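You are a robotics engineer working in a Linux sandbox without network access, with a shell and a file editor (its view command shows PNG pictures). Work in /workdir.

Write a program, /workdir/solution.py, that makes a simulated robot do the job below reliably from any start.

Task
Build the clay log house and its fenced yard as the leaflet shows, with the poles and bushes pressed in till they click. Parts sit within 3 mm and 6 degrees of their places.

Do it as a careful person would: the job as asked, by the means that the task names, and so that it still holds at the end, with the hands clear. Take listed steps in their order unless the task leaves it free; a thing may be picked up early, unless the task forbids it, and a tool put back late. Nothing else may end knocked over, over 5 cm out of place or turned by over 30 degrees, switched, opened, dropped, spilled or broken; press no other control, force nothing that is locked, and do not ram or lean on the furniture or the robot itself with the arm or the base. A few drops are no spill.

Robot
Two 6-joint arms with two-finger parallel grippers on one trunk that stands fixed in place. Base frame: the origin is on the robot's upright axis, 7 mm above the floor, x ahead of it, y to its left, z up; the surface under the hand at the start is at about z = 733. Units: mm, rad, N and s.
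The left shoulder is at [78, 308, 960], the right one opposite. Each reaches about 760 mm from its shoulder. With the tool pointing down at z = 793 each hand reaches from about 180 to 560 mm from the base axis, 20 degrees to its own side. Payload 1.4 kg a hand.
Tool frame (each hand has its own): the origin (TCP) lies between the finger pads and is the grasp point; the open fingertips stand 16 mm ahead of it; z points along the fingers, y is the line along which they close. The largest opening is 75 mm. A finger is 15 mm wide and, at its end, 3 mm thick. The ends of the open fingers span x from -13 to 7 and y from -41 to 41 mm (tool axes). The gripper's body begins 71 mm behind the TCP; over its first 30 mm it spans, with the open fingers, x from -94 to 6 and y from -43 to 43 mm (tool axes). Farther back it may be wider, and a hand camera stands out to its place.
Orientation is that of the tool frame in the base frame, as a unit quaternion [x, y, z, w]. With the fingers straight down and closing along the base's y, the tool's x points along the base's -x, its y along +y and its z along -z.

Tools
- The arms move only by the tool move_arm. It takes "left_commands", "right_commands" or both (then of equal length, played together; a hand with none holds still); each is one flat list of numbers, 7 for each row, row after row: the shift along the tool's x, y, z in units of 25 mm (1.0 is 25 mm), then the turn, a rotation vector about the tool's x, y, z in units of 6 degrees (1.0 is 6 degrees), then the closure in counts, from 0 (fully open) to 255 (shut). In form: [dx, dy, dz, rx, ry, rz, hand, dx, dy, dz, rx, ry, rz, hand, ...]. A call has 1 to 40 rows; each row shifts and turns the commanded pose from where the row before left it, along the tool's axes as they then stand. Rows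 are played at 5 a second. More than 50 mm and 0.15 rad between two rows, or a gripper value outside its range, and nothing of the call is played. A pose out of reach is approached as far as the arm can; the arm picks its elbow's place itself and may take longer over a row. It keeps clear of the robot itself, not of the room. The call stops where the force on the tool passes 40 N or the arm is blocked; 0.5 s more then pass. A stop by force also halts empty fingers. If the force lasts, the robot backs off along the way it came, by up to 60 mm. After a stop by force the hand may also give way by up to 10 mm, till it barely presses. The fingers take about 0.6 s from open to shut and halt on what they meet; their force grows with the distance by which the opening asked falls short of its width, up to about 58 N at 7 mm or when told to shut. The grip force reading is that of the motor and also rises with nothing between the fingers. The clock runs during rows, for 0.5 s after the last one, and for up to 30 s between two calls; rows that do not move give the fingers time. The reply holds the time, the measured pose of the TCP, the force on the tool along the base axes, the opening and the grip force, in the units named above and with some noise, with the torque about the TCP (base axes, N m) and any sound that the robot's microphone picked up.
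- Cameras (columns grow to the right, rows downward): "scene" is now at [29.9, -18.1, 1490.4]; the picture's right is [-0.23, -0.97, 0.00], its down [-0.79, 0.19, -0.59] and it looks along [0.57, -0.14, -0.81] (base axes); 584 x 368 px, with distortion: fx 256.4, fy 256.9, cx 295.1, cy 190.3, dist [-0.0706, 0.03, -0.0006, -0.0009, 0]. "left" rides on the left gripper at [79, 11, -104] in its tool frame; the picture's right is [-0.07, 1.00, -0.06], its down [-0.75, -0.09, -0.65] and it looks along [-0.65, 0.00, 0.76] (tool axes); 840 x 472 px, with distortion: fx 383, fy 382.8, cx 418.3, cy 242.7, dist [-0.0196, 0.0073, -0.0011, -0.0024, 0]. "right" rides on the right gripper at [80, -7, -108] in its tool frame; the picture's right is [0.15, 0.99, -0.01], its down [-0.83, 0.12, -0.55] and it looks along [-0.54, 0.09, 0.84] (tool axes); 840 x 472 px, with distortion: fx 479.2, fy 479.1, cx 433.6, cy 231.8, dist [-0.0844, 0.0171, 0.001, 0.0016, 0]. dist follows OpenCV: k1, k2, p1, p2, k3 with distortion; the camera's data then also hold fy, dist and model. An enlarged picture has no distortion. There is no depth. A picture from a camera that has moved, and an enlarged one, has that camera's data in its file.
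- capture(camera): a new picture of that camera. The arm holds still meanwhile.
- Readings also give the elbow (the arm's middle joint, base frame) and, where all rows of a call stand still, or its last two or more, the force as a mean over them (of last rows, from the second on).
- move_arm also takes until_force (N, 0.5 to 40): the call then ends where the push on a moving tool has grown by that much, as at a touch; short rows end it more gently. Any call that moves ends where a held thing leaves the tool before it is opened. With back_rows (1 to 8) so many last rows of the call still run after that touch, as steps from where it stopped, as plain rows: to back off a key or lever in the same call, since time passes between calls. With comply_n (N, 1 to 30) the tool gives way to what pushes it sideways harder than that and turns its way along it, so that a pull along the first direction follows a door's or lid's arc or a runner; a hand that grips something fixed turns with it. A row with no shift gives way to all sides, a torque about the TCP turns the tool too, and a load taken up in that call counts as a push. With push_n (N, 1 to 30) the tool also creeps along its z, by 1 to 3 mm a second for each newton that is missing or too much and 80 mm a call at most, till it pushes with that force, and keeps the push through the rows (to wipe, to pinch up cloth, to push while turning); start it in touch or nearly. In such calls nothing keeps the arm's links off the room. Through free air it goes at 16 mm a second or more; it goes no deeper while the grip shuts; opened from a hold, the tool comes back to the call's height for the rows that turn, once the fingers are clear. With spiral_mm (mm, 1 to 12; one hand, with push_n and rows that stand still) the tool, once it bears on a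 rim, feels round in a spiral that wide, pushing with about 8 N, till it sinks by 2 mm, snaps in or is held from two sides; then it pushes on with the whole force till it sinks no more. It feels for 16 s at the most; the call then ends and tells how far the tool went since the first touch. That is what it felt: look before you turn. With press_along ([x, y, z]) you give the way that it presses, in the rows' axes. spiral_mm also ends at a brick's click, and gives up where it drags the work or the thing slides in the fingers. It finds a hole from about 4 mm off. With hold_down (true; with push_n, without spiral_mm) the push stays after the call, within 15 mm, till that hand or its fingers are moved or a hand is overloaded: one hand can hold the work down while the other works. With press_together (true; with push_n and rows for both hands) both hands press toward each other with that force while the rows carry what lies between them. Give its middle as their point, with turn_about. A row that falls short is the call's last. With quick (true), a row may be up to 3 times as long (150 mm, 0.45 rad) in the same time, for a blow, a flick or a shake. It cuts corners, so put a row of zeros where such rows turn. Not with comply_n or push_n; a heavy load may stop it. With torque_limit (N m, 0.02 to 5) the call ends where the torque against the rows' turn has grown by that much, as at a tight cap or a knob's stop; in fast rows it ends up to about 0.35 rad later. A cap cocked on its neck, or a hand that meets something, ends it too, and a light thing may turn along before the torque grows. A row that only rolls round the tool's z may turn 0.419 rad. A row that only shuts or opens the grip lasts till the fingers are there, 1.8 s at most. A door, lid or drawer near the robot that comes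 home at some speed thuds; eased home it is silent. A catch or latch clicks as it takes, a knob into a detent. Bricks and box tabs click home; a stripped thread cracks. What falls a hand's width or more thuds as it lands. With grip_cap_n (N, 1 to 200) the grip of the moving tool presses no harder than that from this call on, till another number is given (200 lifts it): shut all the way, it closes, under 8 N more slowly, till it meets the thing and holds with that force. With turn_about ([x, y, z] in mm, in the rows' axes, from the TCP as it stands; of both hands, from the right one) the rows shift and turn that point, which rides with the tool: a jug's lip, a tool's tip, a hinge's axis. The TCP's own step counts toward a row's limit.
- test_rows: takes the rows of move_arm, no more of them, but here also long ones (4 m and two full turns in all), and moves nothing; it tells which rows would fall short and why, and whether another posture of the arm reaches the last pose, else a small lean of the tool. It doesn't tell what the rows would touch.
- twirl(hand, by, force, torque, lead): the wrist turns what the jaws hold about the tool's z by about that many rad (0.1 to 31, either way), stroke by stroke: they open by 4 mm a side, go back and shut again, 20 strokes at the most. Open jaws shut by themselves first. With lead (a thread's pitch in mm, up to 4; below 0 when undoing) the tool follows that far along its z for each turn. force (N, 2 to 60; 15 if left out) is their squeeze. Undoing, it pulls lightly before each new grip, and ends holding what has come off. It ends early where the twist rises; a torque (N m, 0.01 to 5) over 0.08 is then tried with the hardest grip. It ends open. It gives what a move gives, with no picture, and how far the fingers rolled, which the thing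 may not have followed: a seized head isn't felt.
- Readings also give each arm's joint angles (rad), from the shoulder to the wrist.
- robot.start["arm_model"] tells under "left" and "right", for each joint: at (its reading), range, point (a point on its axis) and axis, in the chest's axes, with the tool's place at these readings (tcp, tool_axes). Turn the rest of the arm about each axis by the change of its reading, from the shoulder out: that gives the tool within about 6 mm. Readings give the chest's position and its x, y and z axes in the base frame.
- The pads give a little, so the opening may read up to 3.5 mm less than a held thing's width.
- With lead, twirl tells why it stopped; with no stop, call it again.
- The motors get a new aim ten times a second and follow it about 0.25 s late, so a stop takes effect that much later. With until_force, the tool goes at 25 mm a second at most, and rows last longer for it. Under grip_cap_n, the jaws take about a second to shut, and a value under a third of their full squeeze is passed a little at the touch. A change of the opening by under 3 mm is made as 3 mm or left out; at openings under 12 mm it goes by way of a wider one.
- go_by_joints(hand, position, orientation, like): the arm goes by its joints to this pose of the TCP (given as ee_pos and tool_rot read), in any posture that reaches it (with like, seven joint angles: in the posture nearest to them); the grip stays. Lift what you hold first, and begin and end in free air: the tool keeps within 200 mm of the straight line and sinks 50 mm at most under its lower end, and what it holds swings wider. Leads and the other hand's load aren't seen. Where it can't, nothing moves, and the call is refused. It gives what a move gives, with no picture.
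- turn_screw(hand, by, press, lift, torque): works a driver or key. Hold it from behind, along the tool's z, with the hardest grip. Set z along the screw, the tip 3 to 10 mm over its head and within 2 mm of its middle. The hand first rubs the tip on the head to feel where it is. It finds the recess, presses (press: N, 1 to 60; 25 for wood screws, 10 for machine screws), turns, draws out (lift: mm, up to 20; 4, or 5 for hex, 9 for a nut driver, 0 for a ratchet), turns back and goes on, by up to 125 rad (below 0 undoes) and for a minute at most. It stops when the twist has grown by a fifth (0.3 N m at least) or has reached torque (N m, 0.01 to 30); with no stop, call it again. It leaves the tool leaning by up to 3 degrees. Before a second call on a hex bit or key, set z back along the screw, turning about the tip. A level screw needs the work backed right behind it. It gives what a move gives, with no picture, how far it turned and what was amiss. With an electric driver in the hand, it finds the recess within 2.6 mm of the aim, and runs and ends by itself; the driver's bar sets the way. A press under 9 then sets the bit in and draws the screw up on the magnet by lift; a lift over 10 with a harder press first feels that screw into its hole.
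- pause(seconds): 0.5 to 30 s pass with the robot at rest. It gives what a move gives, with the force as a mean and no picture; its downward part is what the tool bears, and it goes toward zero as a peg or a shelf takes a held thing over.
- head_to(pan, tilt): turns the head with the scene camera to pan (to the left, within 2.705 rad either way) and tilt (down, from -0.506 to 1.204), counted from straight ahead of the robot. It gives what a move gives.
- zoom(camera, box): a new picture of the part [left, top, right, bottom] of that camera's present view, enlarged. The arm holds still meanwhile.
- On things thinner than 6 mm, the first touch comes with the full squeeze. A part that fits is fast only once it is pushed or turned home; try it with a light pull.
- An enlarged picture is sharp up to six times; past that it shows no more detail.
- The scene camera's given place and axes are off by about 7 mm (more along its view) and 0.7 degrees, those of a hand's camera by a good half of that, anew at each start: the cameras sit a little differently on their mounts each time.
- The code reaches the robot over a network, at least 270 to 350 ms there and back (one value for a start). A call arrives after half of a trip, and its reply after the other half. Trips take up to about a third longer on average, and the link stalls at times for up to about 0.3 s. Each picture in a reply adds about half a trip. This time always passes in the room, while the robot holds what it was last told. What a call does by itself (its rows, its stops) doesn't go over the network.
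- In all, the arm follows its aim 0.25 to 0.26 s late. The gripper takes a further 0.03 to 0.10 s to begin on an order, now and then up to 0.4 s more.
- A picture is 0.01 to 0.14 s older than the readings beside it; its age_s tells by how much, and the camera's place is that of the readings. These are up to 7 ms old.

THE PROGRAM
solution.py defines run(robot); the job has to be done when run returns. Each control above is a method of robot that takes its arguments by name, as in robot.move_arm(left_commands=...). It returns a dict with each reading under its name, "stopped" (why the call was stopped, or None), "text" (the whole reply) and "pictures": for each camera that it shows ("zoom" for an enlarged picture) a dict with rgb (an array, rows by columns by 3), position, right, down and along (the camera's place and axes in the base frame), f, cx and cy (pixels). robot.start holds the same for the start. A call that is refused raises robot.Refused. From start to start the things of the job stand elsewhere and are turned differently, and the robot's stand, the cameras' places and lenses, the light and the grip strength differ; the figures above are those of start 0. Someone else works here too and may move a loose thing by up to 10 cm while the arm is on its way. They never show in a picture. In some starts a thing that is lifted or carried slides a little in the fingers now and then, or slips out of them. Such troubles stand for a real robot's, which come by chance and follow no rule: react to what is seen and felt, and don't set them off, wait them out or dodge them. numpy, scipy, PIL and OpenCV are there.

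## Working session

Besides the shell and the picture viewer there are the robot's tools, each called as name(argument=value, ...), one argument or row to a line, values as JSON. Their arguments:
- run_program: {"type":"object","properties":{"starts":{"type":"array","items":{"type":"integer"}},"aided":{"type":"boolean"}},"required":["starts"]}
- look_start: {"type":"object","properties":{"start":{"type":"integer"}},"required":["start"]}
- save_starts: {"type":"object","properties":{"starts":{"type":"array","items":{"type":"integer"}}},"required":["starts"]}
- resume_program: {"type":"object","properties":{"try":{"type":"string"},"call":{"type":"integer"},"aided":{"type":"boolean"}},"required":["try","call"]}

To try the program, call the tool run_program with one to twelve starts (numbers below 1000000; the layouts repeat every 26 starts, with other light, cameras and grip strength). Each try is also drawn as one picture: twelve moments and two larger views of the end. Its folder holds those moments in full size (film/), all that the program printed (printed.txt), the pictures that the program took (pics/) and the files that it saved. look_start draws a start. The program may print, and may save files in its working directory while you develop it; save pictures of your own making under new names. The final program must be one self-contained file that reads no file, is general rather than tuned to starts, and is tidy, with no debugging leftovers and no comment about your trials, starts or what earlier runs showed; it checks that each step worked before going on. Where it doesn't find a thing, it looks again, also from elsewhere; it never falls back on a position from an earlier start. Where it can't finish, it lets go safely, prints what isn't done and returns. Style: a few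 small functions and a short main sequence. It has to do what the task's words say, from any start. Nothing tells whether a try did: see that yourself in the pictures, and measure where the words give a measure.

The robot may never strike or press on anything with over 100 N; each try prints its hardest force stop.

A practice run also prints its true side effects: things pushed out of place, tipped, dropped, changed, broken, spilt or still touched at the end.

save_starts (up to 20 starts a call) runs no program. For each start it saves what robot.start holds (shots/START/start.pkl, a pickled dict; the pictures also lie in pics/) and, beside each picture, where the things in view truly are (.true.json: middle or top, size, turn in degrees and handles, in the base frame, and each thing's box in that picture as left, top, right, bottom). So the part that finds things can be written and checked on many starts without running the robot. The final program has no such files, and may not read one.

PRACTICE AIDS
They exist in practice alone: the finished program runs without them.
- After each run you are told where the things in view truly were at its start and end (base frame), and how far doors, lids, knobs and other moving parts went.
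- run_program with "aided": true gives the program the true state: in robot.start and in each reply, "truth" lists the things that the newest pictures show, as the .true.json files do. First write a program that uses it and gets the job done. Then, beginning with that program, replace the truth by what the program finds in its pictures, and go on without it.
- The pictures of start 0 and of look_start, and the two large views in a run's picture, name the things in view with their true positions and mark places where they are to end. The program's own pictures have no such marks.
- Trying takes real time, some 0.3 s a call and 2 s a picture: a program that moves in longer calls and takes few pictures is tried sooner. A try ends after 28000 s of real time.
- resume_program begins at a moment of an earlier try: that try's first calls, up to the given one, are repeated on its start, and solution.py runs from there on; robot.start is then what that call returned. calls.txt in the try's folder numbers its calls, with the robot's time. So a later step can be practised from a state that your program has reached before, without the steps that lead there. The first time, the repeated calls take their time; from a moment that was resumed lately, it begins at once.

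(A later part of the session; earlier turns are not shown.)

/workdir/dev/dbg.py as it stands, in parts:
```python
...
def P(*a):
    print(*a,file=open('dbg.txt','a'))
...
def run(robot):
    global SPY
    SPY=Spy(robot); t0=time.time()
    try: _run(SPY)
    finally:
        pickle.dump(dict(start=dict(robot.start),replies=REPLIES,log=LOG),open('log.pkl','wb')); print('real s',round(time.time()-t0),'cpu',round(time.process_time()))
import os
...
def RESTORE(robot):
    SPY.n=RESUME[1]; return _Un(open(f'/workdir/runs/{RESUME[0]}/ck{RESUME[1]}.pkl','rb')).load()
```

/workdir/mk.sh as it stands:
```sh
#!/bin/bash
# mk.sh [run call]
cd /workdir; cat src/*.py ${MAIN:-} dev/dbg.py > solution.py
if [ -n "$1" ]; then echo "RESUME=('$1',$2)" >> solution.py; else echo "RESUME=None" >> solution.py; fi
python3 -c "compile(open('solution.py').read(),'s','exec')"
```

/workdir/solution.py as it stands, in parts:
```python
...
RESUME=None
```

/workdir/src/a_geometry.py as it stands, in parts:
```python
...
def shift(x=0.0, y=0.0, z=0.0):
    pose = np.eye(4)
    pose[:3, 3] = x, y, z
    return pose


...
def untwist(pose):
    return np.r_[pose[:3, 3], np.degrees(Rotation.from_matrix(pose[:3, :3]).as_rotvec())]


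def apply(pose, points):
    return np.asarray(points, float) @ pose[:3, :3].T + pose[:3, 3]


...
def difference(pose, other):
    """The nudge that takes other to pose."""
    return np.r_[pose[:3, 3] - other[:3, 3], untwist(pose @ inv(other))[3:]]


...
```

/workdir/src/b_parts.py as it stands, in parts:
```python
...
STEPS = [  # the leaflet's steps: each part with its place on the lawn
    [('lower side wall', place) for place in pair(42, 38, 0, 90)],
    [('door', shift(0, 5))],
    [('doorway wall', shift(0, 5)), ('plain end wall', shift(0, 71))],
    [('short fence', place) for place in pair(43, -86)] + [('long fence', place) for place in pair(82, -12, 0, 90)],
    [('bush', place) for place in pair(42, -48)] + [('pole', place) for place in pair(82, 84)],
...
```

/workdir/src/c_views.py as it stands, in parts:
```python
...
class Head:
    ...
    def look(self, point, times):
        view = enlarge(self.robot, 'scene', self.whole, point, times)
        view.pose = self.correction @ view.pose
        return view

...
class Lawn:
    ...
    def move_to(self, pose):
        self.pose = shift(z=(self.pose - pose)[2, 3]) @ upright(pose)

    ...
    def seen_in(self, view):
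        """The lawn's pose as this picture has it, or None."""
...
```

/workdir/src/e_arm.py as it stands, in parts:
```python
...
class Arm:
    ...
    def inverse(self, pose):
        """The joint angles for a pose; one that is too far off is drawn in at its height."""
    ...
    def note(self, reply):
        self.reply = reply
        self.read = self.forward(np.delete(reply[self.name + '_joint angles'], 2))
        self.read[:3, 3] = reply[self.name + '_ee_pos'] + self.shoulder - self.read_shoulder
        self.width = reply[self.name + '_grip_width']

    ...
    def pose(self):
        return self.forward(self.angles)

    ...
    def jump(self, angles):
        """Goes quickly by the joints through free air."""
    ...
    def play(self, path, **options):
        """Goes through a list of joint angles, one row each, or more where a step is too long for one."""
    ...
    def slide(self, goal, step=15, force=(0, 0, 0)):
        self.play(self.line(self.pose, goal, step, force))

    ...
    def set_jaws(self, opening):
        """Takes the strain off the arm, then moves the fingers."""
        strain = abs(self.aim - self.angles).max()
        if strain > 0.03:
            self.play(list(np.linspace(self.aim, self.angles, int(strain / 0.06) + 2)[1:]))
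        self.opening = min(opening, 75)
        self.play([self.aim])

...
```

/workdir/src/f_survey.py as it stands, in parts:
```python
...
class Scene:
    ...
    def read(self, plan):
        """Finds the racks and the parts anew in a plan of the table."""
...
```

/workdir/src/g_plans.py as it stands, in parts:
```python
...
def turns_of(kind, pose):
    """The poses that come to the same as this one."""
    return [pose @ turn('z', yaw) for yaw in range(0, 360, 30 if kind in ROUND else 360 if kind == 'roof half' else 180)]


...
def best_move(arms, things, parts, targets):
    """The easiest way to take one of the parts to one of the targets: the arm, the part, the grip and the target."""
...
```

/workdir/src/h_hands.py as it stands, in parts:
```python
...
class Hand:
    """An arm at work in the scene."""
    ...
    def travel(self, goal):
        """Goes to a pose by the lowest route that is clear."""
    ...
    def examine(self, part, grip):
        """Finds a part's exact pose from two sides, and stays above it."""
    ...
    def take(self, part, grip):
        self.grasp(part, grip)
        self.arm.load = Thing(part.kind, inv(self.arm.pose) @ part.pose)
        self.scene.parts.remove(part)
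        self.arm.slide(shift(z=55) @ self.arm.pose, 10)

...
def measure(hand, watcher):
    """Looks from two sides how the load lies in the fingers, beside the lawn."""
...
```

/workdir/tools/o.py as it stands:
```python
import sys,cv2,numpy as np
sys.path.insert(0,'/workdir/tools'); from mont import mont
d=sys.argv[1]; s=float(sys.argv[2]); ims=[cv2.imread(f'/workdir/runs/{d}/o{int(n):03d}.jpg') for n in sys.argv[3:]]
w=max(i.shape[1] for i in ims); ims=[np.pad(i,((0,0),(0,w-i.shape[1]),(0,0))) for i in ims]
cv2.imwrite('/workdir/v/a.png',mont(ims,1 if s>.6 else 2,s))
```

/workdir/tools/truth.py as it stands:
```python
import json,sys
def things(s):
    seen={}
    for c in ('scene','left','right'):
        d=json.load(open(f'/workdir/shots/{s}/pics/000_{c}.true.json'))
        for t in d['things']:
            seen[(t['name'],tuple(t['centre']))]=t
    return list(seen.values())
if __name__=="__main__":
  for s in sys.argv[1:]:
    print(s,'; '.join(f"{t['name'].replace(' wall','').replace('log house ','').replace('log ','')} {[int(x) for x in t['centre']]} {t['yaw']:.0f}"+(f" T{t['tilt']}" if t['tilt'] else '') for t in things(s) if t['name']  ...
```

```bash
cd /workdir && grep -v steer runs/024_start1/dbg.txt | cut -c1-170 | head -150
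```

```text
cal [-0.71  0.51 -0.34 -0.42 -0.14 -0.59 -2.93 -4.59  3.65  0.01  0.01  0.19 -6.16  0.8  -0.17 -0.33  0.02  0.47  1.15 -0.11 -3.56  0.76 -0.13  1.57 -0.4   0.02 -0.05  7.
 -0.19] res [2.22 2.23 2.65 3.22]
ckpt 62
[66 96s] at [-1.   0.5  0.4  0.2  0.4  0.1]
[68 98s] gripped [-0.8  0.4  0.1  0.1  0.2  0.2] 3.8
[74 108s] hauled 120.46 [-122.8  -24.3   -1.9    0.2    1.4    0.1] [10.1, 5.9, 3.9]
[79 114s] lawn [ 18.6 -11.9  -0.9  -0.2  -0.3  12.3]
[86 125s] at [ 1.1  0.7  0.9 -0.   0.   0.1]
[87 126s] gripped [ 0.   0.4  0.2 -0.1  0.2  0.1] 3.8
[91 133s] hauled 71.53 [-72.4  -3.2  -1.7  -0.4   0.9   0.1] [10.0, -0.2, 1.2]
[96 139s] lawn [12.6  0.5  0.1 -0.7 -0.2 -8.1]
ckpt 97
[97 142s] ===== lower side wall left
[103 148s] examine #1 lower side wall 0.79 [-2.3  1.7 -1.3  0.6 -0.9 -0.5]
[109 156s] at [-0.1  0.9  0.2 -0.   0.  -0.1]
[110 157s] gripped [-0.   0.8  0.1 -0.   0.  -0.1] 10.0
[116 164s] measure #2 lower side wall 0.55 [ 0.9 -6.  -1.5 -0.3 -1.1 -2.1]
[124 174s]  plunged [ 0.9 -1.3 -0.2 -0.3 -0.7  0.3] [-4.3 29.7  1.1 -2.5 -4.8 -0.8]
[125 176s]  probe [-1.   0.9 59.4  0.3  0.5 -0.4]
[134 186s]  plunged [-2.3  0.6  0.1 -0.2 -0.3  0.1] [-3.2 21.9  2.3 -2.1  3.4  1.2]
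[135 187s]  probe [ 2.2 -1.4 58.8  0.1  0.2 -0.2]
[139 191s] measure #3 lower side wall 0.57 [ 1.   1.6  1.3  0.1 -0.7 -0.2]
[147 200s]  plunged [ 0.6  2.7  0.1  0.1 -0.6 -0.2] [ 1.6 21.6  5.3  0.4 -2.6 -0.7]
[148 202s]  probe [-0.4 -2.8 58.4 -0.2  0.5  0.2]
[157 212s]  plunged [-0.6  1.7 -1.4 -0.2 -0.3  0.2] [ 1.8 24.  -1.6 -2.6  1.2  3.1]
[158 214s]  probe [ 0.6 -2.4 57.8  0.   0.2 -0.7]
[161 215s] measure #4 lower side wall 0.68 [-1.5 -1.   0.1 -0.   0.1 -0.1]
[169 226s]  plunged [ 0.4  0.7 -1.  -0.3 -0.2 -0.2] [ 4.3 27.6  5.4 -2.2  5.9  2.8]
[170 227s]  probe [ 0.5  0.3 59.7  0.4  0.1  0.3]
[180 238s]  plunged [-0.7 -0.9 -1.  -0.3 -0.5 -0.2] [-1.7 24.8 11.9 -6.3 -2.1 -0.1]
[181 240s]  probe [ 0.3  0.2 60.1  0.3  0.4 -0.1]
[182 241s] TROUBLE the lower side wall does not go in
ckpt 185
[185 246s] ===== lower side wall left
[192 253s] examine #5 lower side wall 0.79 [-3.9  2.9 -0.8  0.8  0.5 -0.3]
[197 260s] at [-1.6 -0.1  0.5  0.   0.3  0. ]
[198 261s] gripped [-0.4  0.1  0.7  0.   0.1  0. ] 9.7
[205 270s] measure #6 lower side wall 0.36 [-1.  -3.5 -5.5 -1.  -5.6 -0.1]
[207 274s]  plunged [ 0.3 -0.5  4.6 -0.6 -0.7  0. ] [-3.9 12.9  1.3  9.3 -7.9 -6.1]
[208 275s]  probe [-1.9 -0.9 45.4  0.6  0.6 -0.2]
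[209 277s]  pushed 4 [-2.6 -0.  -2.8  0.6  0.1 -0.2] [0.8, -2.2, 6.9] []
ckpt 212
[212 282s] ===== door right
[217 287s] examine #7 door 0.69 [-3.2 -4.  -2.   0.3  0.1  0. ]
[220 292s] at [-0.4  0.7  0.3 -0.   0.1 -0.1]
[221 293s] gripped [-0.5  0.4 -0.5 -0.   0.1 -0.1] 5.1
[230 305s] measure #8 door 0.52 [-4.2 -2.6 -2.5 -0.1  0.5 -2. ]
[238 315s]  plunged [ 2.4 -0.6  2.4  0.2 -0.7 -0.4] [ 0.7 22.5 -1.4  4.2 -4.2 -3.5]
[239 316s]  probe [-2.2  0.3  5.1 -0.3  0.7  0.3]
[240 317s]  pushed 4 [-0.8 -1.2  4.8 -0.4  0.6 -0.2] [0.5, 1.3, 8.6] []
[241 318s]  pushed 9 [-1.6 -0.3  4.6 -0.2  0.5  0.1] [2.3, 2.1, 14.5] []
[242 320s]  pushed 14 [-1.9 -0.6  3.3 -0.1  0.4  0. ] [1.6, 2.6, 17.4] []
[251 330s]  plunged [-0.8  2.4  2.3  0.5 -0.6  0.2] [-0.5 21.   1.4 -2.   2.6  0.5]
[252 332s]  probe [ 0.5 -2.2  5.2 -0.6  0.7 -0.2]
[253 333s]  pushed 4 [-1.  -0.5  5.6 -0.2  0.3  0. ] [4.2, 2.8, 7.2] []
[254 334s]  pushed 9 [-1.7 -0.7  4.  -0.6  0.3 -0.1] [-1.3, -1.2, 12.5] []
[255 335s]  pushed 14 [-1.2 -1.4  3.3 -0.3  0.4 -0.1] [-0.1, -0.1, 16.6] []
[258 337s] measure #9 door 0.43 [-2.2 -4.8 -6.9 -1.  -1.   5.1]
[266 348s]  plunged [-0.9 -1.9  1.8  0.8 -0.3 -0.4] [ 1.9 14.6 -4.4  1.9  4.2 -4.3]
[267 349s]  probe [-0.2  0.4 -0.5 -1.1  0.6  0.2]
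[268 350s]  pushed 4 [ 0.6 -0.2 -0.4 -0.2  0.2  0. ] [2.1, 2.3, 3.0] []
ckpt 271
[271 355s] ===== doorway wall left
[276 361s] examine #10 doorway wall 0.78 [-3.7  4.5 -1.6  0.8 -0.6  0. ]
[278 365s] at [-1.2 -0.8  0.2  0.1  0.4 -0.2]
[279 366s] gripped [-1.1 -0.2 -0.2  0.1  0.4 -0.2] 10.0
[285 374s] TROUBLE the right arm finds no clear way
ckpt 288
[288 379s] ===== plain end wall left
[292 383s] examine #11 plain end wall 0.76 [-3.1  2.8  0.2  0.8 -1.2  0.1]
[294 387s] at [-1.2 -0.6 -0.1 -0.   0.4 -0.1]
[295 388s] gripped [-1.2 -0.5 -0.1 -0.   0.4 -0.1] 10.0
[304 400s] measure #12 plain end wall 0.72 [ 1.8 -0.  -2.9 -0.6  0.1 -0.9]
[313 411s]  plunged [ 1.2  1.7  0.8 -0.4 -0.1 -0.2] [  1.8  24.6 -13.1   5.    4.3  -1.2]
[314 413s]  probe [-2.  -0.5 21.   0.6  0.1 -0.3]
[315 414s]  pushed 4 [-0.9  0.8 -1.1  0.   0.4 -0.1] [2.0, -1.3, 5.3] []
ckpt 319
[319 420s] ===== short fence right
[325 427s] examine #13 short fence 0.62 [-3.8 -1.7 -0.2 -0.2  0.4  0.2]
[328 432s] at [-1.   0.7  1.   0.2  0.1  0.2]
[329 433s] gripped [ 0.1  1.   0.6  0.2 -0.3  0.1] 5.7
[337 446s] measure #14 short fence 0.67 [-4.5  1.4 -4.1  0.1  0.9  0.2]
[345 456s]  plunged [ 4.9  3.8  0.7  1.3 -0.8 -0.5] [  0.1  35.  -38.5 -14.3 -10.4  23.7]
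[346 457s]  probe [-4.3 -4.5  6.6 -0.8  0.3  1.3]
[358 471s]  plunged [ 2.5  4.4  0.6  0.7 -0.3 -0.2] [ -4.9  35.1 -37.8  -6.1  -5.3  24.8]
[359 473s]  probe [-3.2 -4.2  6.8 -0.2 -0.2  1.1]
[363 476s] measure #15 short fence 0.66 [ 0.4 -0.3 -1.   0.  -0.4 -0.6]
[374 490s]  plunged [ 5.6 11.6  1.4  2.  -1.2 -0. ] [ -1.5  40.2 -52.  -13.8  -0.6  25.1]
[375 491s]  probe [ -5.5 -11.8   5.5  -1.2   0.6   0.9]
[376 492s]  pushed 4 [ -5.5 -11.4   5.2  -1.2   0.6   0.9] [-2.7, -2.0, 13.6] []
[377 493s]  pushed 9 [ -6.  -11.3   4.4  -1.1   0.5   0.9] [-0.5, -1.6, 17.7] []
[378 495s]  pushed 14 [ -6.6 -12.2   3.4  -1.1   0.5   0.9] [-0.9, 0.9, 24.3] []
[390 509s]  plunged [ 4.6 10.4  1.7  1.8 -1.2  0. ] [ -0.4  38.9 -50.5 -13.5  -0.9  25.3]
[391 511s]  probe [ -4.3 -10.6   5.4  -1.1   0.5   0.9]
[392 512s]  pushed 4 [ -4.8 -10.    5.   -0.9   0.4   0.9] [-1.4, -1.4, 14.2] []
[393 513s]  pushed 9 [ -5.1 -10.2   4.5  -1.    0.4   0.9] [-0.1, 2.5, 19.8] []
[394 514s]  pushed 14 [ -5.5 -10.3   3.9  -0.8   0.3   0.9] [-1.2, 1.2, 21.2] []
[398 518s] measure #16 short fence 0.64 [ 0.4 -0.7  0.6 -0.  -0.4 -0.1]
[409 532s]  plunged [ 7.  11.8  0.8  2.1 -1.1 -0. ] [  7.6  40.6 -49.2 -31.5   0.9  22.7]
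[410 534s]  probe [ -5.6 -13.1   6.1  -1.4   0.6   0.8]
[422 547s]  plunged [ 3.9  6.9  1.1  1.4 -0.7 -0.3] [  6.2  38.8 -44.2  -8.4  -4.5  27.3]
[423 549s]  probe [-2.7 -8.2  6.  -0.8  0.2  1.1]
[424 550s] TROUBLE the short fence does not go in
ckpt 429
[429 558s] ===== short fence right
[437 567s] examine #17 short fence 0.62 [-3.2 -1.4 -1.1 -0.   0.3  0.3]
[439 570s] at [-0.9  0.7  1.1  0.1 -0.1 -0. ]
[440 572s] gripped [-1.8  0.5 -0.5  0.   0.2 -0. ] 5.7
[448 582s] measure #18 short fence 0.64 [-6.4 -1.9 -1.5 -0.7  0.7  0.1]
[454 590s]  plunged [ 0.2  1.5  3.8  0.5 -0.6 -0.1] [-4.1 13.8  0.7  2.2 -6.3 -4. ]
[455 592s]  probe [-0.2 -1.3  0.1 -0.5  0.7  0.2]
[456 593s]  pushed 4 [-0.2 -0.7  0.7 -0.5 -0.  -0.2] [1.3, 1.9, 3.5] []
[457 594s]  pushed 9 [-0.4 -1.1 -0.2 -0.4  0.3 -0.1] [-1.1, -0.3, 7.8] []
ckpt 461
[461 600s] ===== long fence right
[467 606s] examine #19 long fence 0.66 [-4.2 -2.3 -1.2 -0.3 -0.6  0.6]
[469 610s] at [-0.8 -0.1  1.2  0.  -0.1 -0.1]
[470 611s] gripped [-0.9 -0.5  0.5  0.  -0.2 -0. ] 5.7
[478 622s] measure #20 long fence 0.62 [-1.7 -5.2 -2.9 -0.4 -0.4  0.6]
[487 633s]  plunged [ 2.9  1.  -0.6  0.4 -0.8 -0.3] [ 1.3 29.4  4.3 -3.5 -3.3 -4.6]
[488 635s]  probe [-2.6 -0.9  8.1 -0.5  0.7  0.3]
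[497 645s]  plunged [ 2.4  0.8 -0.   0.5 -0.4  0. ] [ 2.  29.4  2.7 -4.2  3.1  0.3]
[498 646s]  probe [-1.2 -1.3  7.9 -0.6  0.5 -0.1]
[502 650s] measure #21 long fence 0.61 [ 1.  -0.5 -0.7  0.  -0.6 -0.3]
[510 660s]  plunged [ 2.  -0.6  4.   0.3 -0.6 -0.3] [ 1.4 19.8 -0.1  7.7 -4.8 -5. ]
[511 661s]  probe [-1.8  0.7 -0.8 -0.3  0.6  0.3]
[512 662s]  pushed 4 [-0.3 -0.6 -0.2 -0.   0.1  0. ] [3.7, 4.7, 4.3] []
ckpt 515
[515 667s] ===== long fence right
[523 676s] examine #22 long fence 0.65 [-3.7 -1.4 -2.  -0.1 -1.5  0.9]
[529 684s] at [ 0.6  0.6 -1.2 -0.1 -0.2  0.2]
[530 685s] gripped [ 0.5  0.9 -1.1 -0.1 -0.2  0.1] 7.6
[538 695s] measure #23 long fence 0.61 [-2.1  5.3  0.6 -0.9 -0.7 -0.2]
[546 705s]  plunged [ 0.4  2.   2.5  0.7 -0.5  0.3] [-0.4 22.  -0.5  2.3  3.8  2.2]
[547 707s]  probe [ 0.7 -1.3 -0.1 -0.7  0.3 -0.3]
[548 708s]  pushed 4 [ 0.5  0.5  0.1 -0.3  0.1  0.1] [4.0, 2.3, 0.9] []
ckpt 552
[552 714s] ===== pole right
[558 720s] examine #24 pole 0.55 [-5.6 -4.8 -2.   0.2  1.7 -0.8]
[560 724s] at [-0.5  0.   0.8  0.   0.2  0. ]
[561 725s] gripped [-0.5  0.1  0.6  0.   0.2  0. ] 11.1
[571 738s] measure #25 pole 0.67 [-4.5 -6.6 -4.9 -7.2 -0.6  0.2]
[580 750s]  plunged [ 0.7  2.3  4.9  0.3 -0.9 -0.2] [-2.  15.7 -6.5  1.2 -0.2  1.2]
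[581 751s]  probe [-1.5 -1.4 -2.7 -0.2  0.8  0.2]
[582 752s]  pushed 10 [-3.2 -0.5 -4.2 -0.3  0.7  0.2] [2.4, 2.6, 8.8] []
[583 754s]  pushed 18 [-4.9 -1.3 -6.6 -0.5  0.8  0. ] [3.8, 4.5, 15.3] []
[584 756s]  pushed 26 [ -8.3  -4.1 -10.6  -1.1   1.4   0.2] [1.6, 2.1, 19.6] []
[585 759s]  pushed 32 [ -7.8  -5.9 -12.   -1.3   1.6   0.2] [2.3, 2.9, 27.0] []
[594 770s]  plunged [-0.4 -1.9  1.3  0.3 -0.3 -0.4] [ 2.6 18.8 -9.5  3.   2.1 -1.8]
[595 772s]  probe [ 0.4  1.1  3.3 -0.4  0.3  0.3]
```

View /workdir/runs/024_start1/film.png

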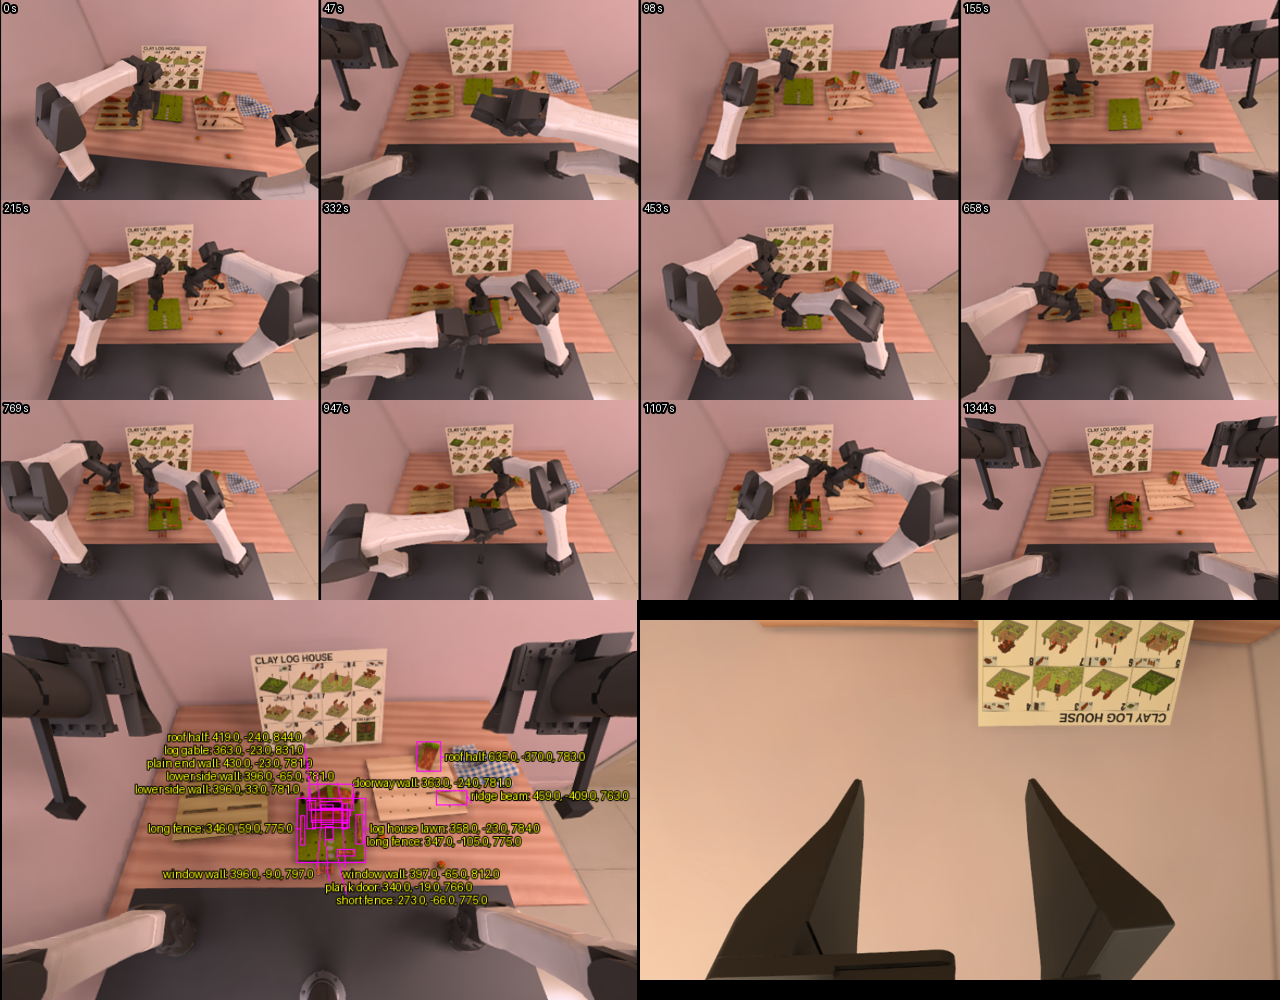

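```bash
cd /workdir && python3 tools/o.py 024_start1 1 2 3 && ls start0/pics pics | head -30
```

```text
pics:

start0/pics:
000_left.json
000_left.png
000_right.json
000_right.png
000_scene.json
000_scene.png
```

View /workdir/v/a.png

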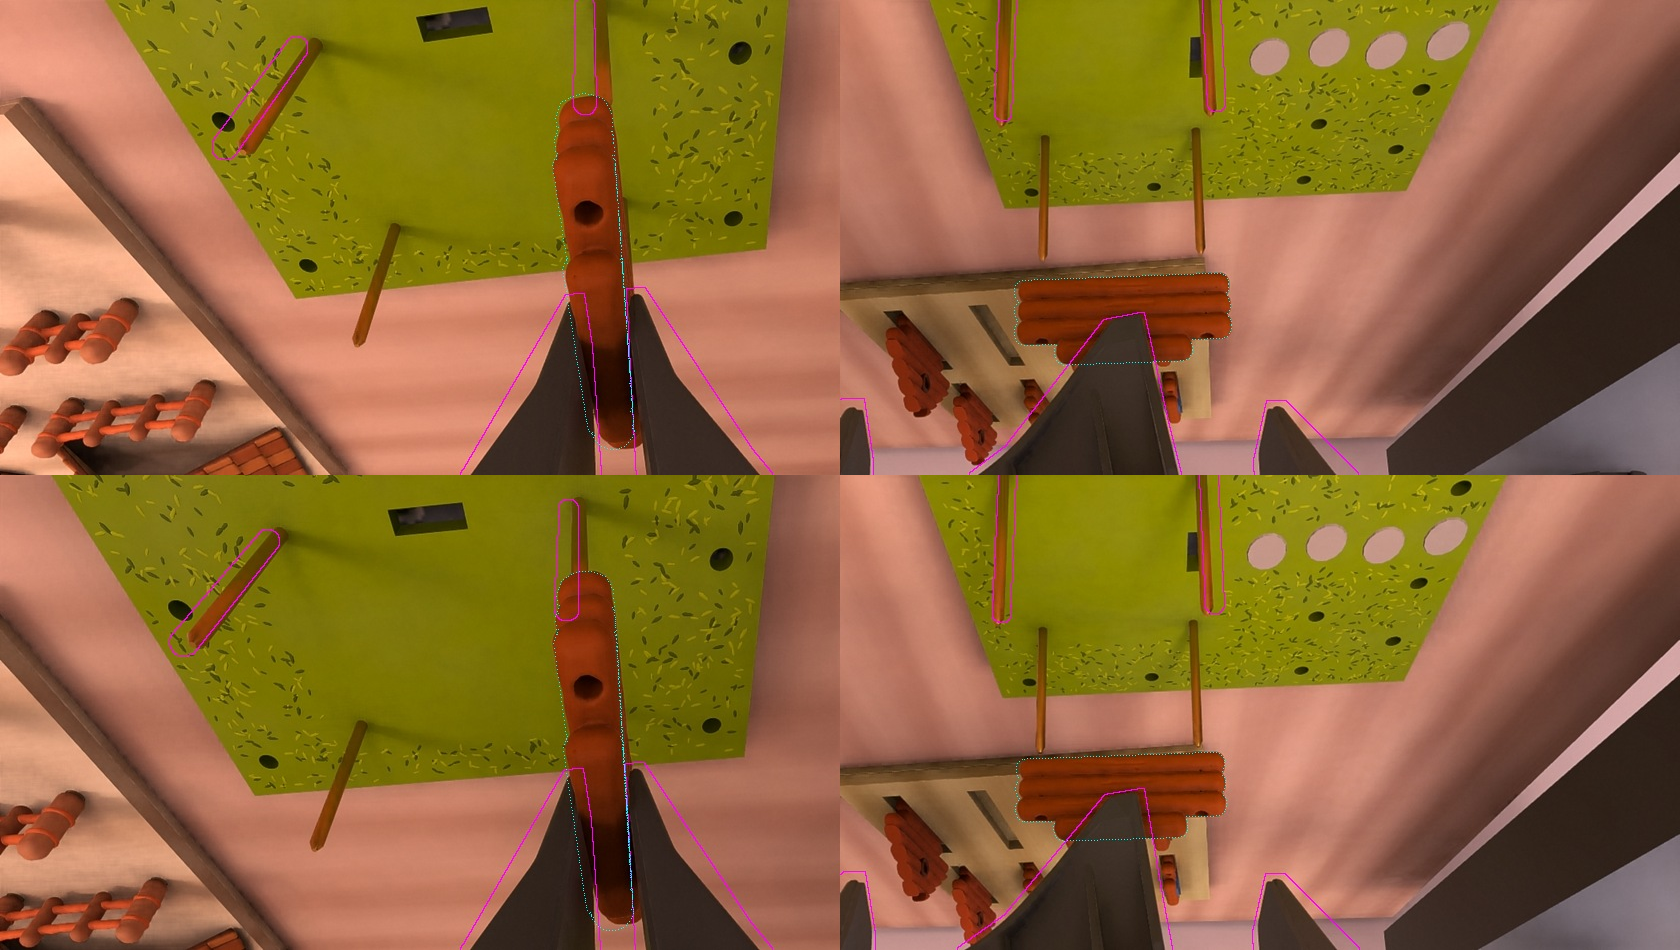

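```bash
cd /workdir && sed -n '95,100p' runs/024_start1/calls.txt | cut -c1-200; wc -l runs/024_start1/calls.txt; cat > dev/e9.py <<'EOF'
def peck(arm, goal, rise, depth, step, wig):
    top=arm.inverse(shift(z=rise)@goal)
    back=arm.inverse(shift(z=rise+10)@goal)+wig
    n=int((rise+depth)/step)
    down=[arm.inverse(shift(z=z)@goal) for z in np.linspace(rise,-depth,n+1)[1:]]
    arm.play([arm.inverse(shift(z=rise+10)@arm.pose),back,back,(back+top)/2,top]+down)
def run(robot):
    arms,scene=RESTORE(robot); lawn=scene.lawn
    hands=[Hand(a,b,scene) for a,b in (arms,arms[::-1])]
    seen=lawn.seen_in(scene.head.look(lawn.pose[:3,3],5)); P('head',difference(seen,lawn.pose)); lawn.move_to(seen)
    kind,place=STEPS[0][0]
    arm,part,grip,seat=best_move(arms,scene.things,[p for p in scene.parts if p.kind==kind],turns_of(kind,lawn.pose@place))
    hand,watcher=hands if arm is arms[0] else hands[::-1]
    goal=seat@grip.pose; goal[:3,3]=apply(lawn.pose,(20,-45,16))
    arm.set_jaws(0); hand.travel(shift(z=40)@goal)
    rng=np.random.default_rng(0)
    for step,wig in ((6,0),(6,1),(3,1),(12,1)):
        P('--- step',step,'wig',wig)
        sg=np.sign(arm.inverse(shift(z=10)@goal)-arm.inverse(goal)+1e-9)
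        for k in range(7):
            g=shift(*rng.uniform(-1.5,1.5,2))@goal
            peck(arm,g,10,10,step,wig*sg*np.array([.015,.0,.015,.03,.03,.03]))
            out=[difference(arm.pose,g),(arm.aim-arm.angles)*1000,arm.reply[arm.name+'_wrist_force']]
            if step==6:
                v=arm.look(apply(lawn.pose,(0,-30,0)),110); s=lawn.seen_in(v)
                if s is not None: out.append(difference(lawn.pose@inv(s)@arm.pose,arm.pose))
            P(*out)
    arm.slide(shift(z=60)@arm.pose); arm.set_jaws(75)
    hand.examine(part,grip); hand.take(part,grip)
    hover=shift(z=73)@seat@inv(arm.load.pose)
    hand.travel(shift(z=30)@hover); arm.slide(hover); measure(hand,watcher)
    for off in ((0,0),(2.5,0),(0,2.5),(-3,-2)):
        home=seat@shift(*off)@inv(arm.load.pose)
        peck(arm,shift(z=59)@home,10,6,6,0)
        P('landed',off,untwist(inv(seat)@arm.pose@arm.load.pose)); t=SPY.t
        r=robot.move_arm(**{arm.name+'_commands':[0,0,0,0,0,0,255]*2},push_n=8,spiral_mm=6); arm.note(r)
        P(SPY.t-t,r['stopped'],r['text'][:600]); P('after',untwist(inv(seat)@arm.pose@arm.load.pose))
        arm.command=arm.read
        arm.play([arm.aim]); P('still',untwist(inv(seat)@arm.pose@arm.load.pose))
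        arm.slide(shift(z=75-(arm.pose@arm.load.pose-seat)[2,3])@arm.pose,8); P('up',difference(arm.read,arm.command))
        arm.jump(arm.inverse(hover)); measure(hand,watcher)
EOF
MAIN=dev/e9.py ./mk.sh 024_start1 97
```

```text
95 139.1 s move_arm
96 139.4 s zoom
97 141.7 s go_by_joints
98 143.3 s go_by_joints
99 143.7 s zoom
100 144.9 s go_by_joints
1035 runs/024_start1/calls.txt
```

resume_program(
  try="024_start1",
  call=97,
  aided=true,
)

```text
start 1: the program crashed; ended at 142 s after 0 calls; force stops 0; side effects: none; picture: runs/025_start1/film.png
truly, at the start (base frame, mm): log house lawn middle [525.0, 14.0, 784.0], turned -92.0 degrees; lower side wall middle [490.0, 249.0, 768.0], turned -84.0 degrees; lower side wall middle [477.0, 384.0, 768.0], turned -84.0 degrees; doorway wall middle [420.0, 370.0, 768.0], turned 95.0 degrees; plain end wall middle [433.0, 243.0, 768.0], turned 96.0 degrees; window wall middle [375.0, 237.0, 763.0], turned -84.0 degrees; window wall middle [361.0, 372.0, 763.0], turned 96.0 degrees; log gable middle [535.0, 390.0, 782.0], turned 96.0 degrees; log gable middle [548.0, 254.0, 782.0], turned 96.0 degrees; plank door middle [540.0, -409.0, 767.0], turned 95.0 degrees; ridge beam middle [460.0, -409.0, 763.0], turned -118.0 degrees; roof half middle [575.0, -225.0, 790.0], turned 86.0 degrees; roof half middle [635.0, -370.0, 783.0], turned 157.0 degrees; long fence middle [523.0, -217.0, 770.0], turned 95.0 degrees; long fence middle [532.0, -321.0, 770.0], turned 95.0 degrees; short fence middle [467.0, -204.0, 770.0], turned 95.0 degrees
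truly, at the end (base frame, mm): log house lawn middle [362.0, -20.0, 784.0], turned -88.0 degrees; lower side wall middle [490.0, 249.0, 768.0], turned -84.0 degrees; lower side wall middle [477.0, 384.0, 768.0], turned -84.0 degrees; doorway wall middle [420.0, 370.0, 768.0], turned 95.0 degrees; plain end wall middle [433.0, 243.0, 768.0], turned 96.0 degrees; window wall middle [375.0, 237.0, 763.0], turned -84.0 degrees; window wall middle [361.0, 372.0, 763.0], turned 96.0 degrees; log gable middle [535.0, 390.0, 782.0], turned 96.0 degrees; log gable middle [548.0, 254.0, 782.0], turned 96.0 degrees; plank door middle [540.0, -409.0, 767.0], turned 95.0 degrees; ridge beam middle [460.0, -409.0, 763.0], turned -118.0 degrees; roof half middle [575.0, -225.0, 790.0], turned 86.0 degrees; roof half middle [635.0, -370.0, 783.0], turned 157.0 degrees; long fence middle [523.0, -217.0, 770.0], turned 95.0 degrees; long fence middle [532.0, -321.0, 770.0], turned 95.0 degrees; short fence middle [467.0, -204.0, 770.0], turned 95.0 degrees
real s 0 cpu 0
Traceback (most recent call last):
  File "solution.py", line 1490, in run
    try: _run(SPY)
         ~~~~^^^^^
  File "solution.py", line 1434, in run
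    seen=lawn.seen_in(scene.head.look(lawn.pose[:3,3],5)); P('head',difference(seen,lawn.pose)); lawn.move_to(seen)
                      ~~~~~~~~~~~~~~~^^^^^^^^^^^^^^^^^^^
  File "solution.py", line 311, in look
    view = enlarge(self.robot, 'scene', self.whole, point, times)
  File "solution.py", line 265, in enlarge
    size = np.array(robot.start['pictures'][camera]['rgb'].shape[1::-1])
                    ~~~~~~~~~~~~~~~~~~~~~~~^^^^^^^^
KeyError: 'scene'
```

```bash
cd /workdir && python3 - <<'EOF'
s=open('dev/dbg.py').read()
s=s.replace("    SPY.n=RESUME[1]; return","    SPY.n=RESUME[1]; SPY.start=pickle.load(open(f'/workdir/runs/{RESUME[0]}/log.pkl','rb'))['start']; return")
open('dev/dbg.py','w').write(s)
EOF
sed -i "s/dict(start=dict(robot.start)/dict(start=dict(SPY.start)/" dev/dbg.py
MAIN=dev/e9.py ./mk.sh 024_start1 97
```

```text
(no output)
```

resume_program(
  try="024_start1",
  call=97,
  aided=true,
)

```text
start 1: the program ran to its end; ended at 349 s after 92 calls; force stops 0; side effects: lh side0 is still touched; picture: runs/026_start1/film.png
truly, at the start (base frame, mm): log house lawn middle [525.0, 14.0, 784.0], turned -92.0 degrees; lower side wall middle [490.0, 249.0, 768.0], turned -84.0 degrees; lower side wall middle [477.0, 384.0, 768.0], turned -84.0 degrees; doorway wall middle [420.0, 370.0, 768.0], turned 95.0 degrees; plain end wall middle [433.0, 243.0, 768.0], turned 96.0 degrees; window wall middle [375.0, 237.0, 763.0], turned -84.0 degrees; window wall middle [361.0, 372.0, 763.0], turned 96.0 degrees; log gable middle [535.0, 390.0, 782.0], turned 96.0 degrees; log gable middle [548.0, 254.0, 782.0], turned 96.0 degrees; plank door middle [540.0, -409.0, 767.0], turned 95.0 degrees; ridge beam middle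 [460.0, -409.0, 763.0], turned -118.0 degrees; roof half middle [575.0, -225.0, 790.0], turned 86.0 degrees; roof half middle [635.0, -370.0, 783.0], turned 157.0 degrees; long fence middle [523.0, -217.0, 770.0], turned 95.0 degrees; long fence middle [532.0, -321.0, 770.0], turned 95.0 degrees; short fence middle [467.0, -204.0, 770.0], turned 95.0 degrees
truly, at the end (base frame, mm): log house lawn middle [362.0, -17.0, 784.0], turned -88.0 degrees; lower side wall middle [399.0, 27.0, 846.0], turned -177.0 degrees; lower side wall middle [477.0, 384.0, 768.0], turned -84.0 degrees; plain end wall middle [433.0, 243.0, 768.0], turned 96.0 degrees; window wall middle [375.0, 237.0, 763.0], turned -84.0 degrees; window wall middle [361.0, 372.0, 763.0], turned 96.0 degrees; log gable middle [535.0, 390.0, 782.0], turned 96.0 degrees; log gable middle [548.0, 254.0, 782.0], turned 96.0 degrees; plank door middle [540.0, -409.0, 767.0], turned 95.0 degrees; ridge beam middle [460.0, -409.0, 763.0], turned -118.0 degrees; roof half middle [575.0, -225.0, 790.0], turned 86.0 degrees; roof half middle [635.0, -370.0, 783.0], turned 157.0 degrees; long fence middle [523.0, -217.0, 770.0], turned 95.0 degrees; long fence middle [532.0, -321.0, 770.0], turned 95.0 degrees; short fence middle [467.0, -204.0, 770.0], turned 95.0 degrees; short fence middle [474.0, -281.0, 770.0], turned 95.0 degrees
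real s 237 cpu 14
```

```bash
cd /workdir && cat runs/026_start1/dbg.txt | cut -c1-400
```

```text
head [ 1.72  3.52 -0.08 -0.01 -0.    0.16]
--- step 6 wig 0
[-0.62 -3.24  0.67 -0.62  0.02 -0.43] [ -3.09  19.7   11.03 -22.09   7.64   3.63] [-0.5, 1.6, 7.6] [ 1.67  1.29  0.04  0.27 -0.04 -0.04]
[ 1.58 -3.38  0.68 -0.89 -0.32 -0.36] [ -0.05  20.99   8.77 -13.41   6.18   5.69] [-0.8, 1.0, 5.2] [ 2.17  1.46  0.03  0.27 -0.05  0.  ]
[-0.06 -3.76  0.9  -0.98 -0.39 -0.08] [-3.4  25.69  1.12 -9.63  5.3  -2.7 ] [-0.5, 0.3, 7.2] [ 1.91  1.24  0.08  0.27 -0.05 -0.02]
[ 1.66 -3.39  1.08 -0.67 -0.3  -0.12] [ -0.69  18.94  14.58 -20.97   3.59   1.03] [0.6, -1.3, 8.4] [ 1.97  1.31  0.15  0.24 -0.04  0.03]
[ 1.75 -3.61  0.78 -0.67 -0.3  -0.12] [ -0.86  17.65  15.7  -20.82   3.58   0.86] [-0.8, 1.7, 8.7] [ 1.91  1.19  0.25  0.25 -0.07  0.01]
[ 2.45 -2.99  0.88 -0.85 -0.45 -0.12] [  1.28  21.23   9.14 -13.53   3.8    3.  ] [0.2, -0.4, 7.5] [ 2.23  1.45  0.26  0.26 -0.08  0.04]
[ 2.02 -2.79  0.87 -0.76 -0.37 -0.12] [  0.82  21.01   9.56 -15.81   3.75   2.54] [-0.8, 1.5, 8.7] [ 2.1   1.41  0.23  0.27 -0.08  0.02]
--- step 6 wig 1
[ 3.2  -2.31  0.78 -0.6  -0.92  0.28] [  0.08  23.1    5.79 -11.23  -6.34  -4.2 ] [-0.2, 0.4, 8.2] [ 2.13  1.47  0.38  0.35 -0.17  0.02]
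[ 3.08 -1.9   0.78 -0.43 -0.81  0.23] [  0.31  21.57   8.74 -15.89  -6.52  -2.98] [0.1, -0.5, 7.9] [ 2.01  1.45  0.17  0.34 -0.18  0.02]
[ 3.37 -1.47  0.89 -0.42 -0.78  0.28] [  1.6   21.91   8.66 -16.7   -6.17  -2.68] [-0.5, 1.2, 8.2] [ 2.19  1.46  0.43  0.34 -0.18  0.04]
[ 3.39 -1.68  0.79 -0.69 -0.79  0.15] [ 2.41 24.32  3.55 -9.75 -3.    0.15] [-0.8, 0.6, 7.3] [ 2.09  1.58  0.26  0.32 -0.16  0.  ]
[ 3.05 -1.23  0.7  -0.49 -1.01  0.24] [ 0.46 25.94  0.39 -8.89 -8.51 -2.83] [0.0, 0.0, 8.0] [ 2.04  1.41  0.    0.33 -0.16 -0.01]
[ 4.22 -1.22  0.78 -0.27 -1.03  0.37] [  1.48  21.26   9.54 -16.23 -11.4   -3.8 ] [0.2, -0.4, 8.4] [ 2.33  1.56  0.14  0.33 -0.16  0.04]
[ 3.76 -1.    0.68 -0.18 -1.    0.26] [  0.77  21.38   8.99 -17.15 -11.67  -2.52] [-1.9, 0.9, 6.8] [ 2.2   1.53  0.32  0.31 -0.16  0.02]
--- step 3 wig 1
[ 2.18  1.05  0.68  0.12 -0.69  0.08] [  1.21  24.07   3.99 -21.82 -10.64   0.91] [-1.2, 1.3, 4.9]
[ 3.59  0.26  0.77  0.03 -0.61  0.18] [  3.4   19.18  13.27 -25.88  -8.41   1.12] [0.5, 0.4, 4.4]
[ 2.94  0.52  0.79 -0.12 -0.56  0.23] [  3.58  22.72   6.91 -21.75  -6.18   0.3 ] [0.7, 1.2, 5.4]
[ 2.37  0.67  0.68 -0.02 -0.77  0.14] [  1.21  24.92   2.34 -18.43 -10.22  -0.06] [-2.1, 3.4, 6.8]
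[ 2.78  0.63  0.6  -0.17 -0.79  0.07] [  2.42  25.76   0.46 -14.79  -8.51   2.14] [-0.5, 0.6, 3.6]
[ 2.35  0.84  0.58 -0.06 -0.72 -0.04] [  1.84  25.19   1.22 -17.07  -8.57   3.55] [1.1, 0.1, 7.3]
[ 2.33  1.83  0.7  -0.21 -0.95  0.08] [  2.67  32.11 -10.94  -7.42 -10.27   2.39] [-0.9, 0.6, 5.8]
--- step 12 wig 1
[ 3.28 -0.    0.6  -0.37 -1.1  -0.03] [  1.56  27.99  -3.84  -6.57 -10.4    3.28] [-0.4, 0.9, 8.1]
[ 1.34  2.71  0.69  0.29 -0.42 -0.04] [  2.8   25.96   0.56 -25.04  -8.47   4.51] [-0.4, 0.9, 6.4]
[ 3.26  0.82  0.5  -0.24 -0.95  0.25] [  3.03  27.41  -2.98 -10.63 -10.23  -0.24] [-0.2, 2.0, 10.1]
[ 2.08  1.17  0.51 -0.47 -0.65  0.21] [ 4.1  30.62 -9.09 -7.87 -3.34  0.82] [-1.5, 1.5, 9.2]
[ 3.8   0.51  0.6  -0.47 -1.17  0.2 ] [  3.36  30.19  -8.    -2.63 -10.42   1.07] [-0.6, -0.4, 9.7]
[ 2.53  1.14  0.49 -0.31 -0.78 -0.05] [ 3.35 28.82 -6.12 -9.14 -6.42  5.07] [-0.9, 1.4, 9.5]
[ 2.95  1.14  0.8  -0.38 -0.81 -0.05] [ 4.18 29.66 -6.16 -8.54 -6.12  5.91] [0.4, -1.2, 10.1]
[151 240s] examine #1 lower side wall 0.8 [-2.3  1.9 -2.   0.5 -0.7 -0.4]
[153 244s] at [ 0.1 -1.5  1.  -0.  -0.1 -0. ]
[154 245s] gripped [-0.4 -0.4  0.3 -0.  -0.1  0. ] 10.0
[160 252s] measure #2 lower side wall 0.56 [ 1.7 -0.2 -0.3 -0.3 -0.6 -0.2]
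landed (0, 0) [ 0.33 -0.59 60.67 -0.2  -0.42 -0.05]
17.80000000000001 None time_s: 273.0
left_ee_pos: [395.5, 18.9, 860.3]
left_tool_rot: [-0.021, 0.995, -0.004, 0.101]
left_wrist_force: [1.8, 0.7, 13.3]
left_mean force: [0.08, 0.9, 9.55]
left_torque: [0.01, 0.39, -0.12]
left_grip_width: 10.0
left_gripper_force: 50.9
left_joint angles: [0.679, 0.682, 0.0, 1.37, 0.929, 1.695, 0.712]
left_elbow: [205.0, 183.0, 1165.1]
right_ee_pos: [403.8, -132.1, 960.1]
right_tool_rot: [-0.609, 0.721, 0.206, 0.258]
right_wrist_force: [2.7, 0.2, 0.1]
right_mean force: [1.63, 0.1, 0.34]
right_torque: [-0.05, 0.01, -0.01]
right_grip_width: 75.1
right_gripper_force: 0.1
right_joint angles
after [ 1.16 -4.63 59.54 -1.15 -2.27 -0.32]
still [ 1.06 -4.62 59.34 -1.13 -2.27 -0.43]
up [ -6.58  -1.41 -22.17   0.69   1.23   0.19]
[167 276s] measure #3 lower side wall 0.67 [-0.2  0.   0.6  0.8  0.7  0.3]
landed (2.5, 0) [ 2.41 -1.27 60.3  -0.02 -0.62  0.2 ]
17.80000000000001 None time_s: 298.6
left_ee_pos: [392.0, 17.1, 861.2]
left_tool_rot: [-0.02, 0.992, -0.014, 0.122]
left_wrist_force: [4.2, 0.8, 11.4]
left_mean force: [0.36, 0.88, 9.68]
left_torque: [0.15, 0.3, -0.08]
left_grip_width: 10.0
left_gripper_force: 50.6
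left_joint angles: [0.693, 0.634, 0.0, 1.449, 0.857, 1.709, 0.719]
left_elbow: [195.9, 187.0, 1173.2]
right_ee_pos: [403.8, -132.1, 960.1]
right_tool_rot: [-0.609, 0.721, 0.206, 0.258]
right_wrist_force: [1.5, 0.0, 0.4]
right_mean force: [1.57, 0.12, 0.31]
right_torque: [-0.02, 0.02, -0.08]
right_grip_width: 75.1
right_gripper_force: 0.1
right_joint angle
after [-1.25 -7.06 61.34 -1.43 -3.77 -0.23]
still [-1.35 -7.16 61.34 -1.43 -3.77 -0.23]
up [-10.22   1.15 -20.35   1.13   2.11  -0.15]
[174 302s] measure #4 lower side wall 0.6 [-0.1  0.1  0.4 -0.2  0.5 -0.1]
landed (0, 2.5) [-1.17  2.06 59.7   0.14 -0.06  0.24]
9.199999999999989 stopped in row 2 (left hand): it sank and bears again, or is held from two sides; the commanded pose is now the measured one time_s: 315.5
left_ee_pos: [395.7, 22.6, 802.7]
left_tool_rot: [-0.017, 0.997, 0.002, 0.072]
left_wrist_force: [0.3, -0.3, -0.2]
left_mean force: [-1.53, -0.13, 5.52]
left_torque: [0.01, -0.02, 0.01]
left_grip_width: 10.0
left_gripper_force: 51.0
left_joint angles: [0.661, 0.799, 0.0, 1.407, 0.826, 1.665, 0.691]
left_elbow: [225.1, 171.0, 1144.0]
right_ee_pos: [404.0, -132.6, 959.9]
right_tool_rot: [-0.609, 0.721, 0.207, 0.258]
right_wrist_force: [-0.7, 0.2, -0.4]
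right_mean force: [1.49, 0.13, 0.33]
right_torque: [0.0, -0.01, 0.02]
right_grip_width: 75.1
right_gripper_force: 0.1
right_joint a
after [-1.16 -0.28  2.02  0.08  2.39 -0.37]
still [-1.11 -0.44  1.93  0.01  2.3  -0.49]
up [ -0.26   2.49 -11.37   1.02   0.01   0.1 ]
[181 320s] measure #5 lower side wall 0.24 [ 0.4 -4.1 -4.2 -0.7 -4.7 -1.5]
landed (-3, -2) [-2.03 -2.35 60.22  0.02 -0.73 -0.17]
17.80000000000001 None time_s: 342.6
left_ee_pos: [396.8, 24.7, 857.0]
left_tool_rot: [-0.035, 0.997, -0.011, 0.062]
left_wrist_force: [-3.5, 3.2, 6.8]
left_mean force: [0.36, 0.67, 9.09]
left_torque: [0.01, 0.17, 0.03]
left_grip_width: 10.0
left_gripper_force: 50.9
left_joint angles: [0.642, 0.726, 0.0, 1.311, 0.995, 1.632, 0.709]
left_elbow: [216.1, 182.9, 1157.0]
right_ee_pos: [404.0, -132.5, 959.9]
right_tool_rot: [-0.609, 0.721, 0.207, 0.258]
right_wrist_force: [-0.2, -0.4, 0.4]
right_mean force: [0.05, -0.08, -0.09]
right_torque: [-0.01, 0.0, 0.0]
right_grip_width: 75.1
right_gripper_force: 0.1
right_joint ang
after [ 0.55 -2.79 52.09 -2.32 -1.15  0.21]
still [ 0.65 -2.59 52.19 -2.32 -1.15  0.21]
up [ -2.39   2.87 -19.78   1.12   1.31   0.07]
[189 348s] measure #6 lower side wall 0.22 [ 0.8  1.1 -0.2  0.1 -3.9 -0.1]
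```

```bash
cd /workdir && cat > dev/an7.py <<'EOF'
exec(open('/workdir/dev/env.py').read())
import re
D=pickle.load(open('runs/026_start1/log.pkl','rb'))
for n,(name,kw,r) in enumerate(D['replies']):
    if n+98 in (159,160,161,162): print(n+98,name,[t for t in r.get('truth',[]) if 'lawn' in t['name'] or 'lower' in t['name']])
print(D['replies'][162-98][2]['text'][600:])
EOF
python3 dev/an7.py; python3 tools/o.py 026_start1 1 2 5
```

```text
159 go_by_joints [{'name': 'log house lawn', 'centre': [362.0, -20.0, 784.0], 'size': [190.0, 200.0, 78.0], 'yaw': -88.0, 'tilt': 0, 'foot_top_z': [745.0, 823.0]}, {'name': 'lower side wall', 'centre': [400.0, 24.0, 856.0], 'size': [86.0, 11.0, 36.0], 'yaw': -177.0, 'tilt': 1, 'foot_top_z': [837.0, 874.0]}]
160 zoom [{'name': 'log house lawn', 'centre': [362.0, -20.0, 784.0], 'size': [190.0, 200.0, 78.0], 'yaw': -88.0, 'tilt': 0, 'foot_top_z': [745.0, 823.0]}, {'name': 'lower side wall', 'centre': [399.0, 24.0, 855.0], 'size': [86.0, 11.0, 36.0], 'yaw': -177.0, 'tilt': 1, 'foot_top_z': [837.0, 874.0]}, {'name': 'lower side wall', 'centre': [477.0, 384.0, 768.0], 'size': [86.0, 11.0, 36.0], 'yaw': -84.0, 'tilt': 0, 'foot_top_z': [750.0, 786.0]}]
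161 move_arm [{'name': 'log house lawn', 'centre': [362.0, -20.0, 784.0], 'size': [190.0, 200.0, 78.0], 'yaw': -88.0, 'tilt': 0, 'foot_top_z': [745.0, 823.0]}, {'name': 'lower side wall', 'centre': [399.0, 24.0, 842.0], 'size': [86.0, 11.0, 36.0], 'yaw': -177.0, 'tilt': 1, 'foot_top_z': [824.0, 861.0]}, {'name': 'lower side wall', 'centre': [477.0, 384.0, 768.0], 'size': [86.0, 11.0, 36.0], 'yaw': -84.0, 'tilt': 0, 'foot_top_z': [750.0, 786.0]}]
162 move_arm [{'name': 'log house lawn', 'centre': [362.0, -20.0, 784.0], 'size': [190.0, 200.0, 78.0], 'yaw': -88.0, 'tilt': 0, 'foot_top_z': [745.0, 823.0]}, {'name': 'lower side wall', 'centre': [401.0, 22.0, 842.0], 'size': [86.0, 11.0, 36.0], 'yaw': -177.0, 'tilt': 2, 'foot_top_z': [823.0, 861.0]}, {'name': 'lower side wall', 'centre': [477.0, 384.0, 768.0], 'size': [86.0, 11.0, 36.0], 'yaw': -84.0, 'tilt': 0, 'foot_top_z': [750.0, 786.0]}]
: [0.295, 0.182, 0.0, 1.759, 0.841, 0.986, -1.002]
right_elbow: [124.9, -280.0, 1219.9]
left joints allow a turn about the tool's z of: [1.92, -1.222]
the left tool went since the first touch: [0.3, -1.0, 0.7]
chest position: [0.1, 0.1, 960.0]
chest axes: [[1.0, 0.0, 0.0002], [0.0, 1.0, 0.0], [-0.0002, 0.0, 1.0]]
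head pan, tilt: [0.0, 1.052]
```

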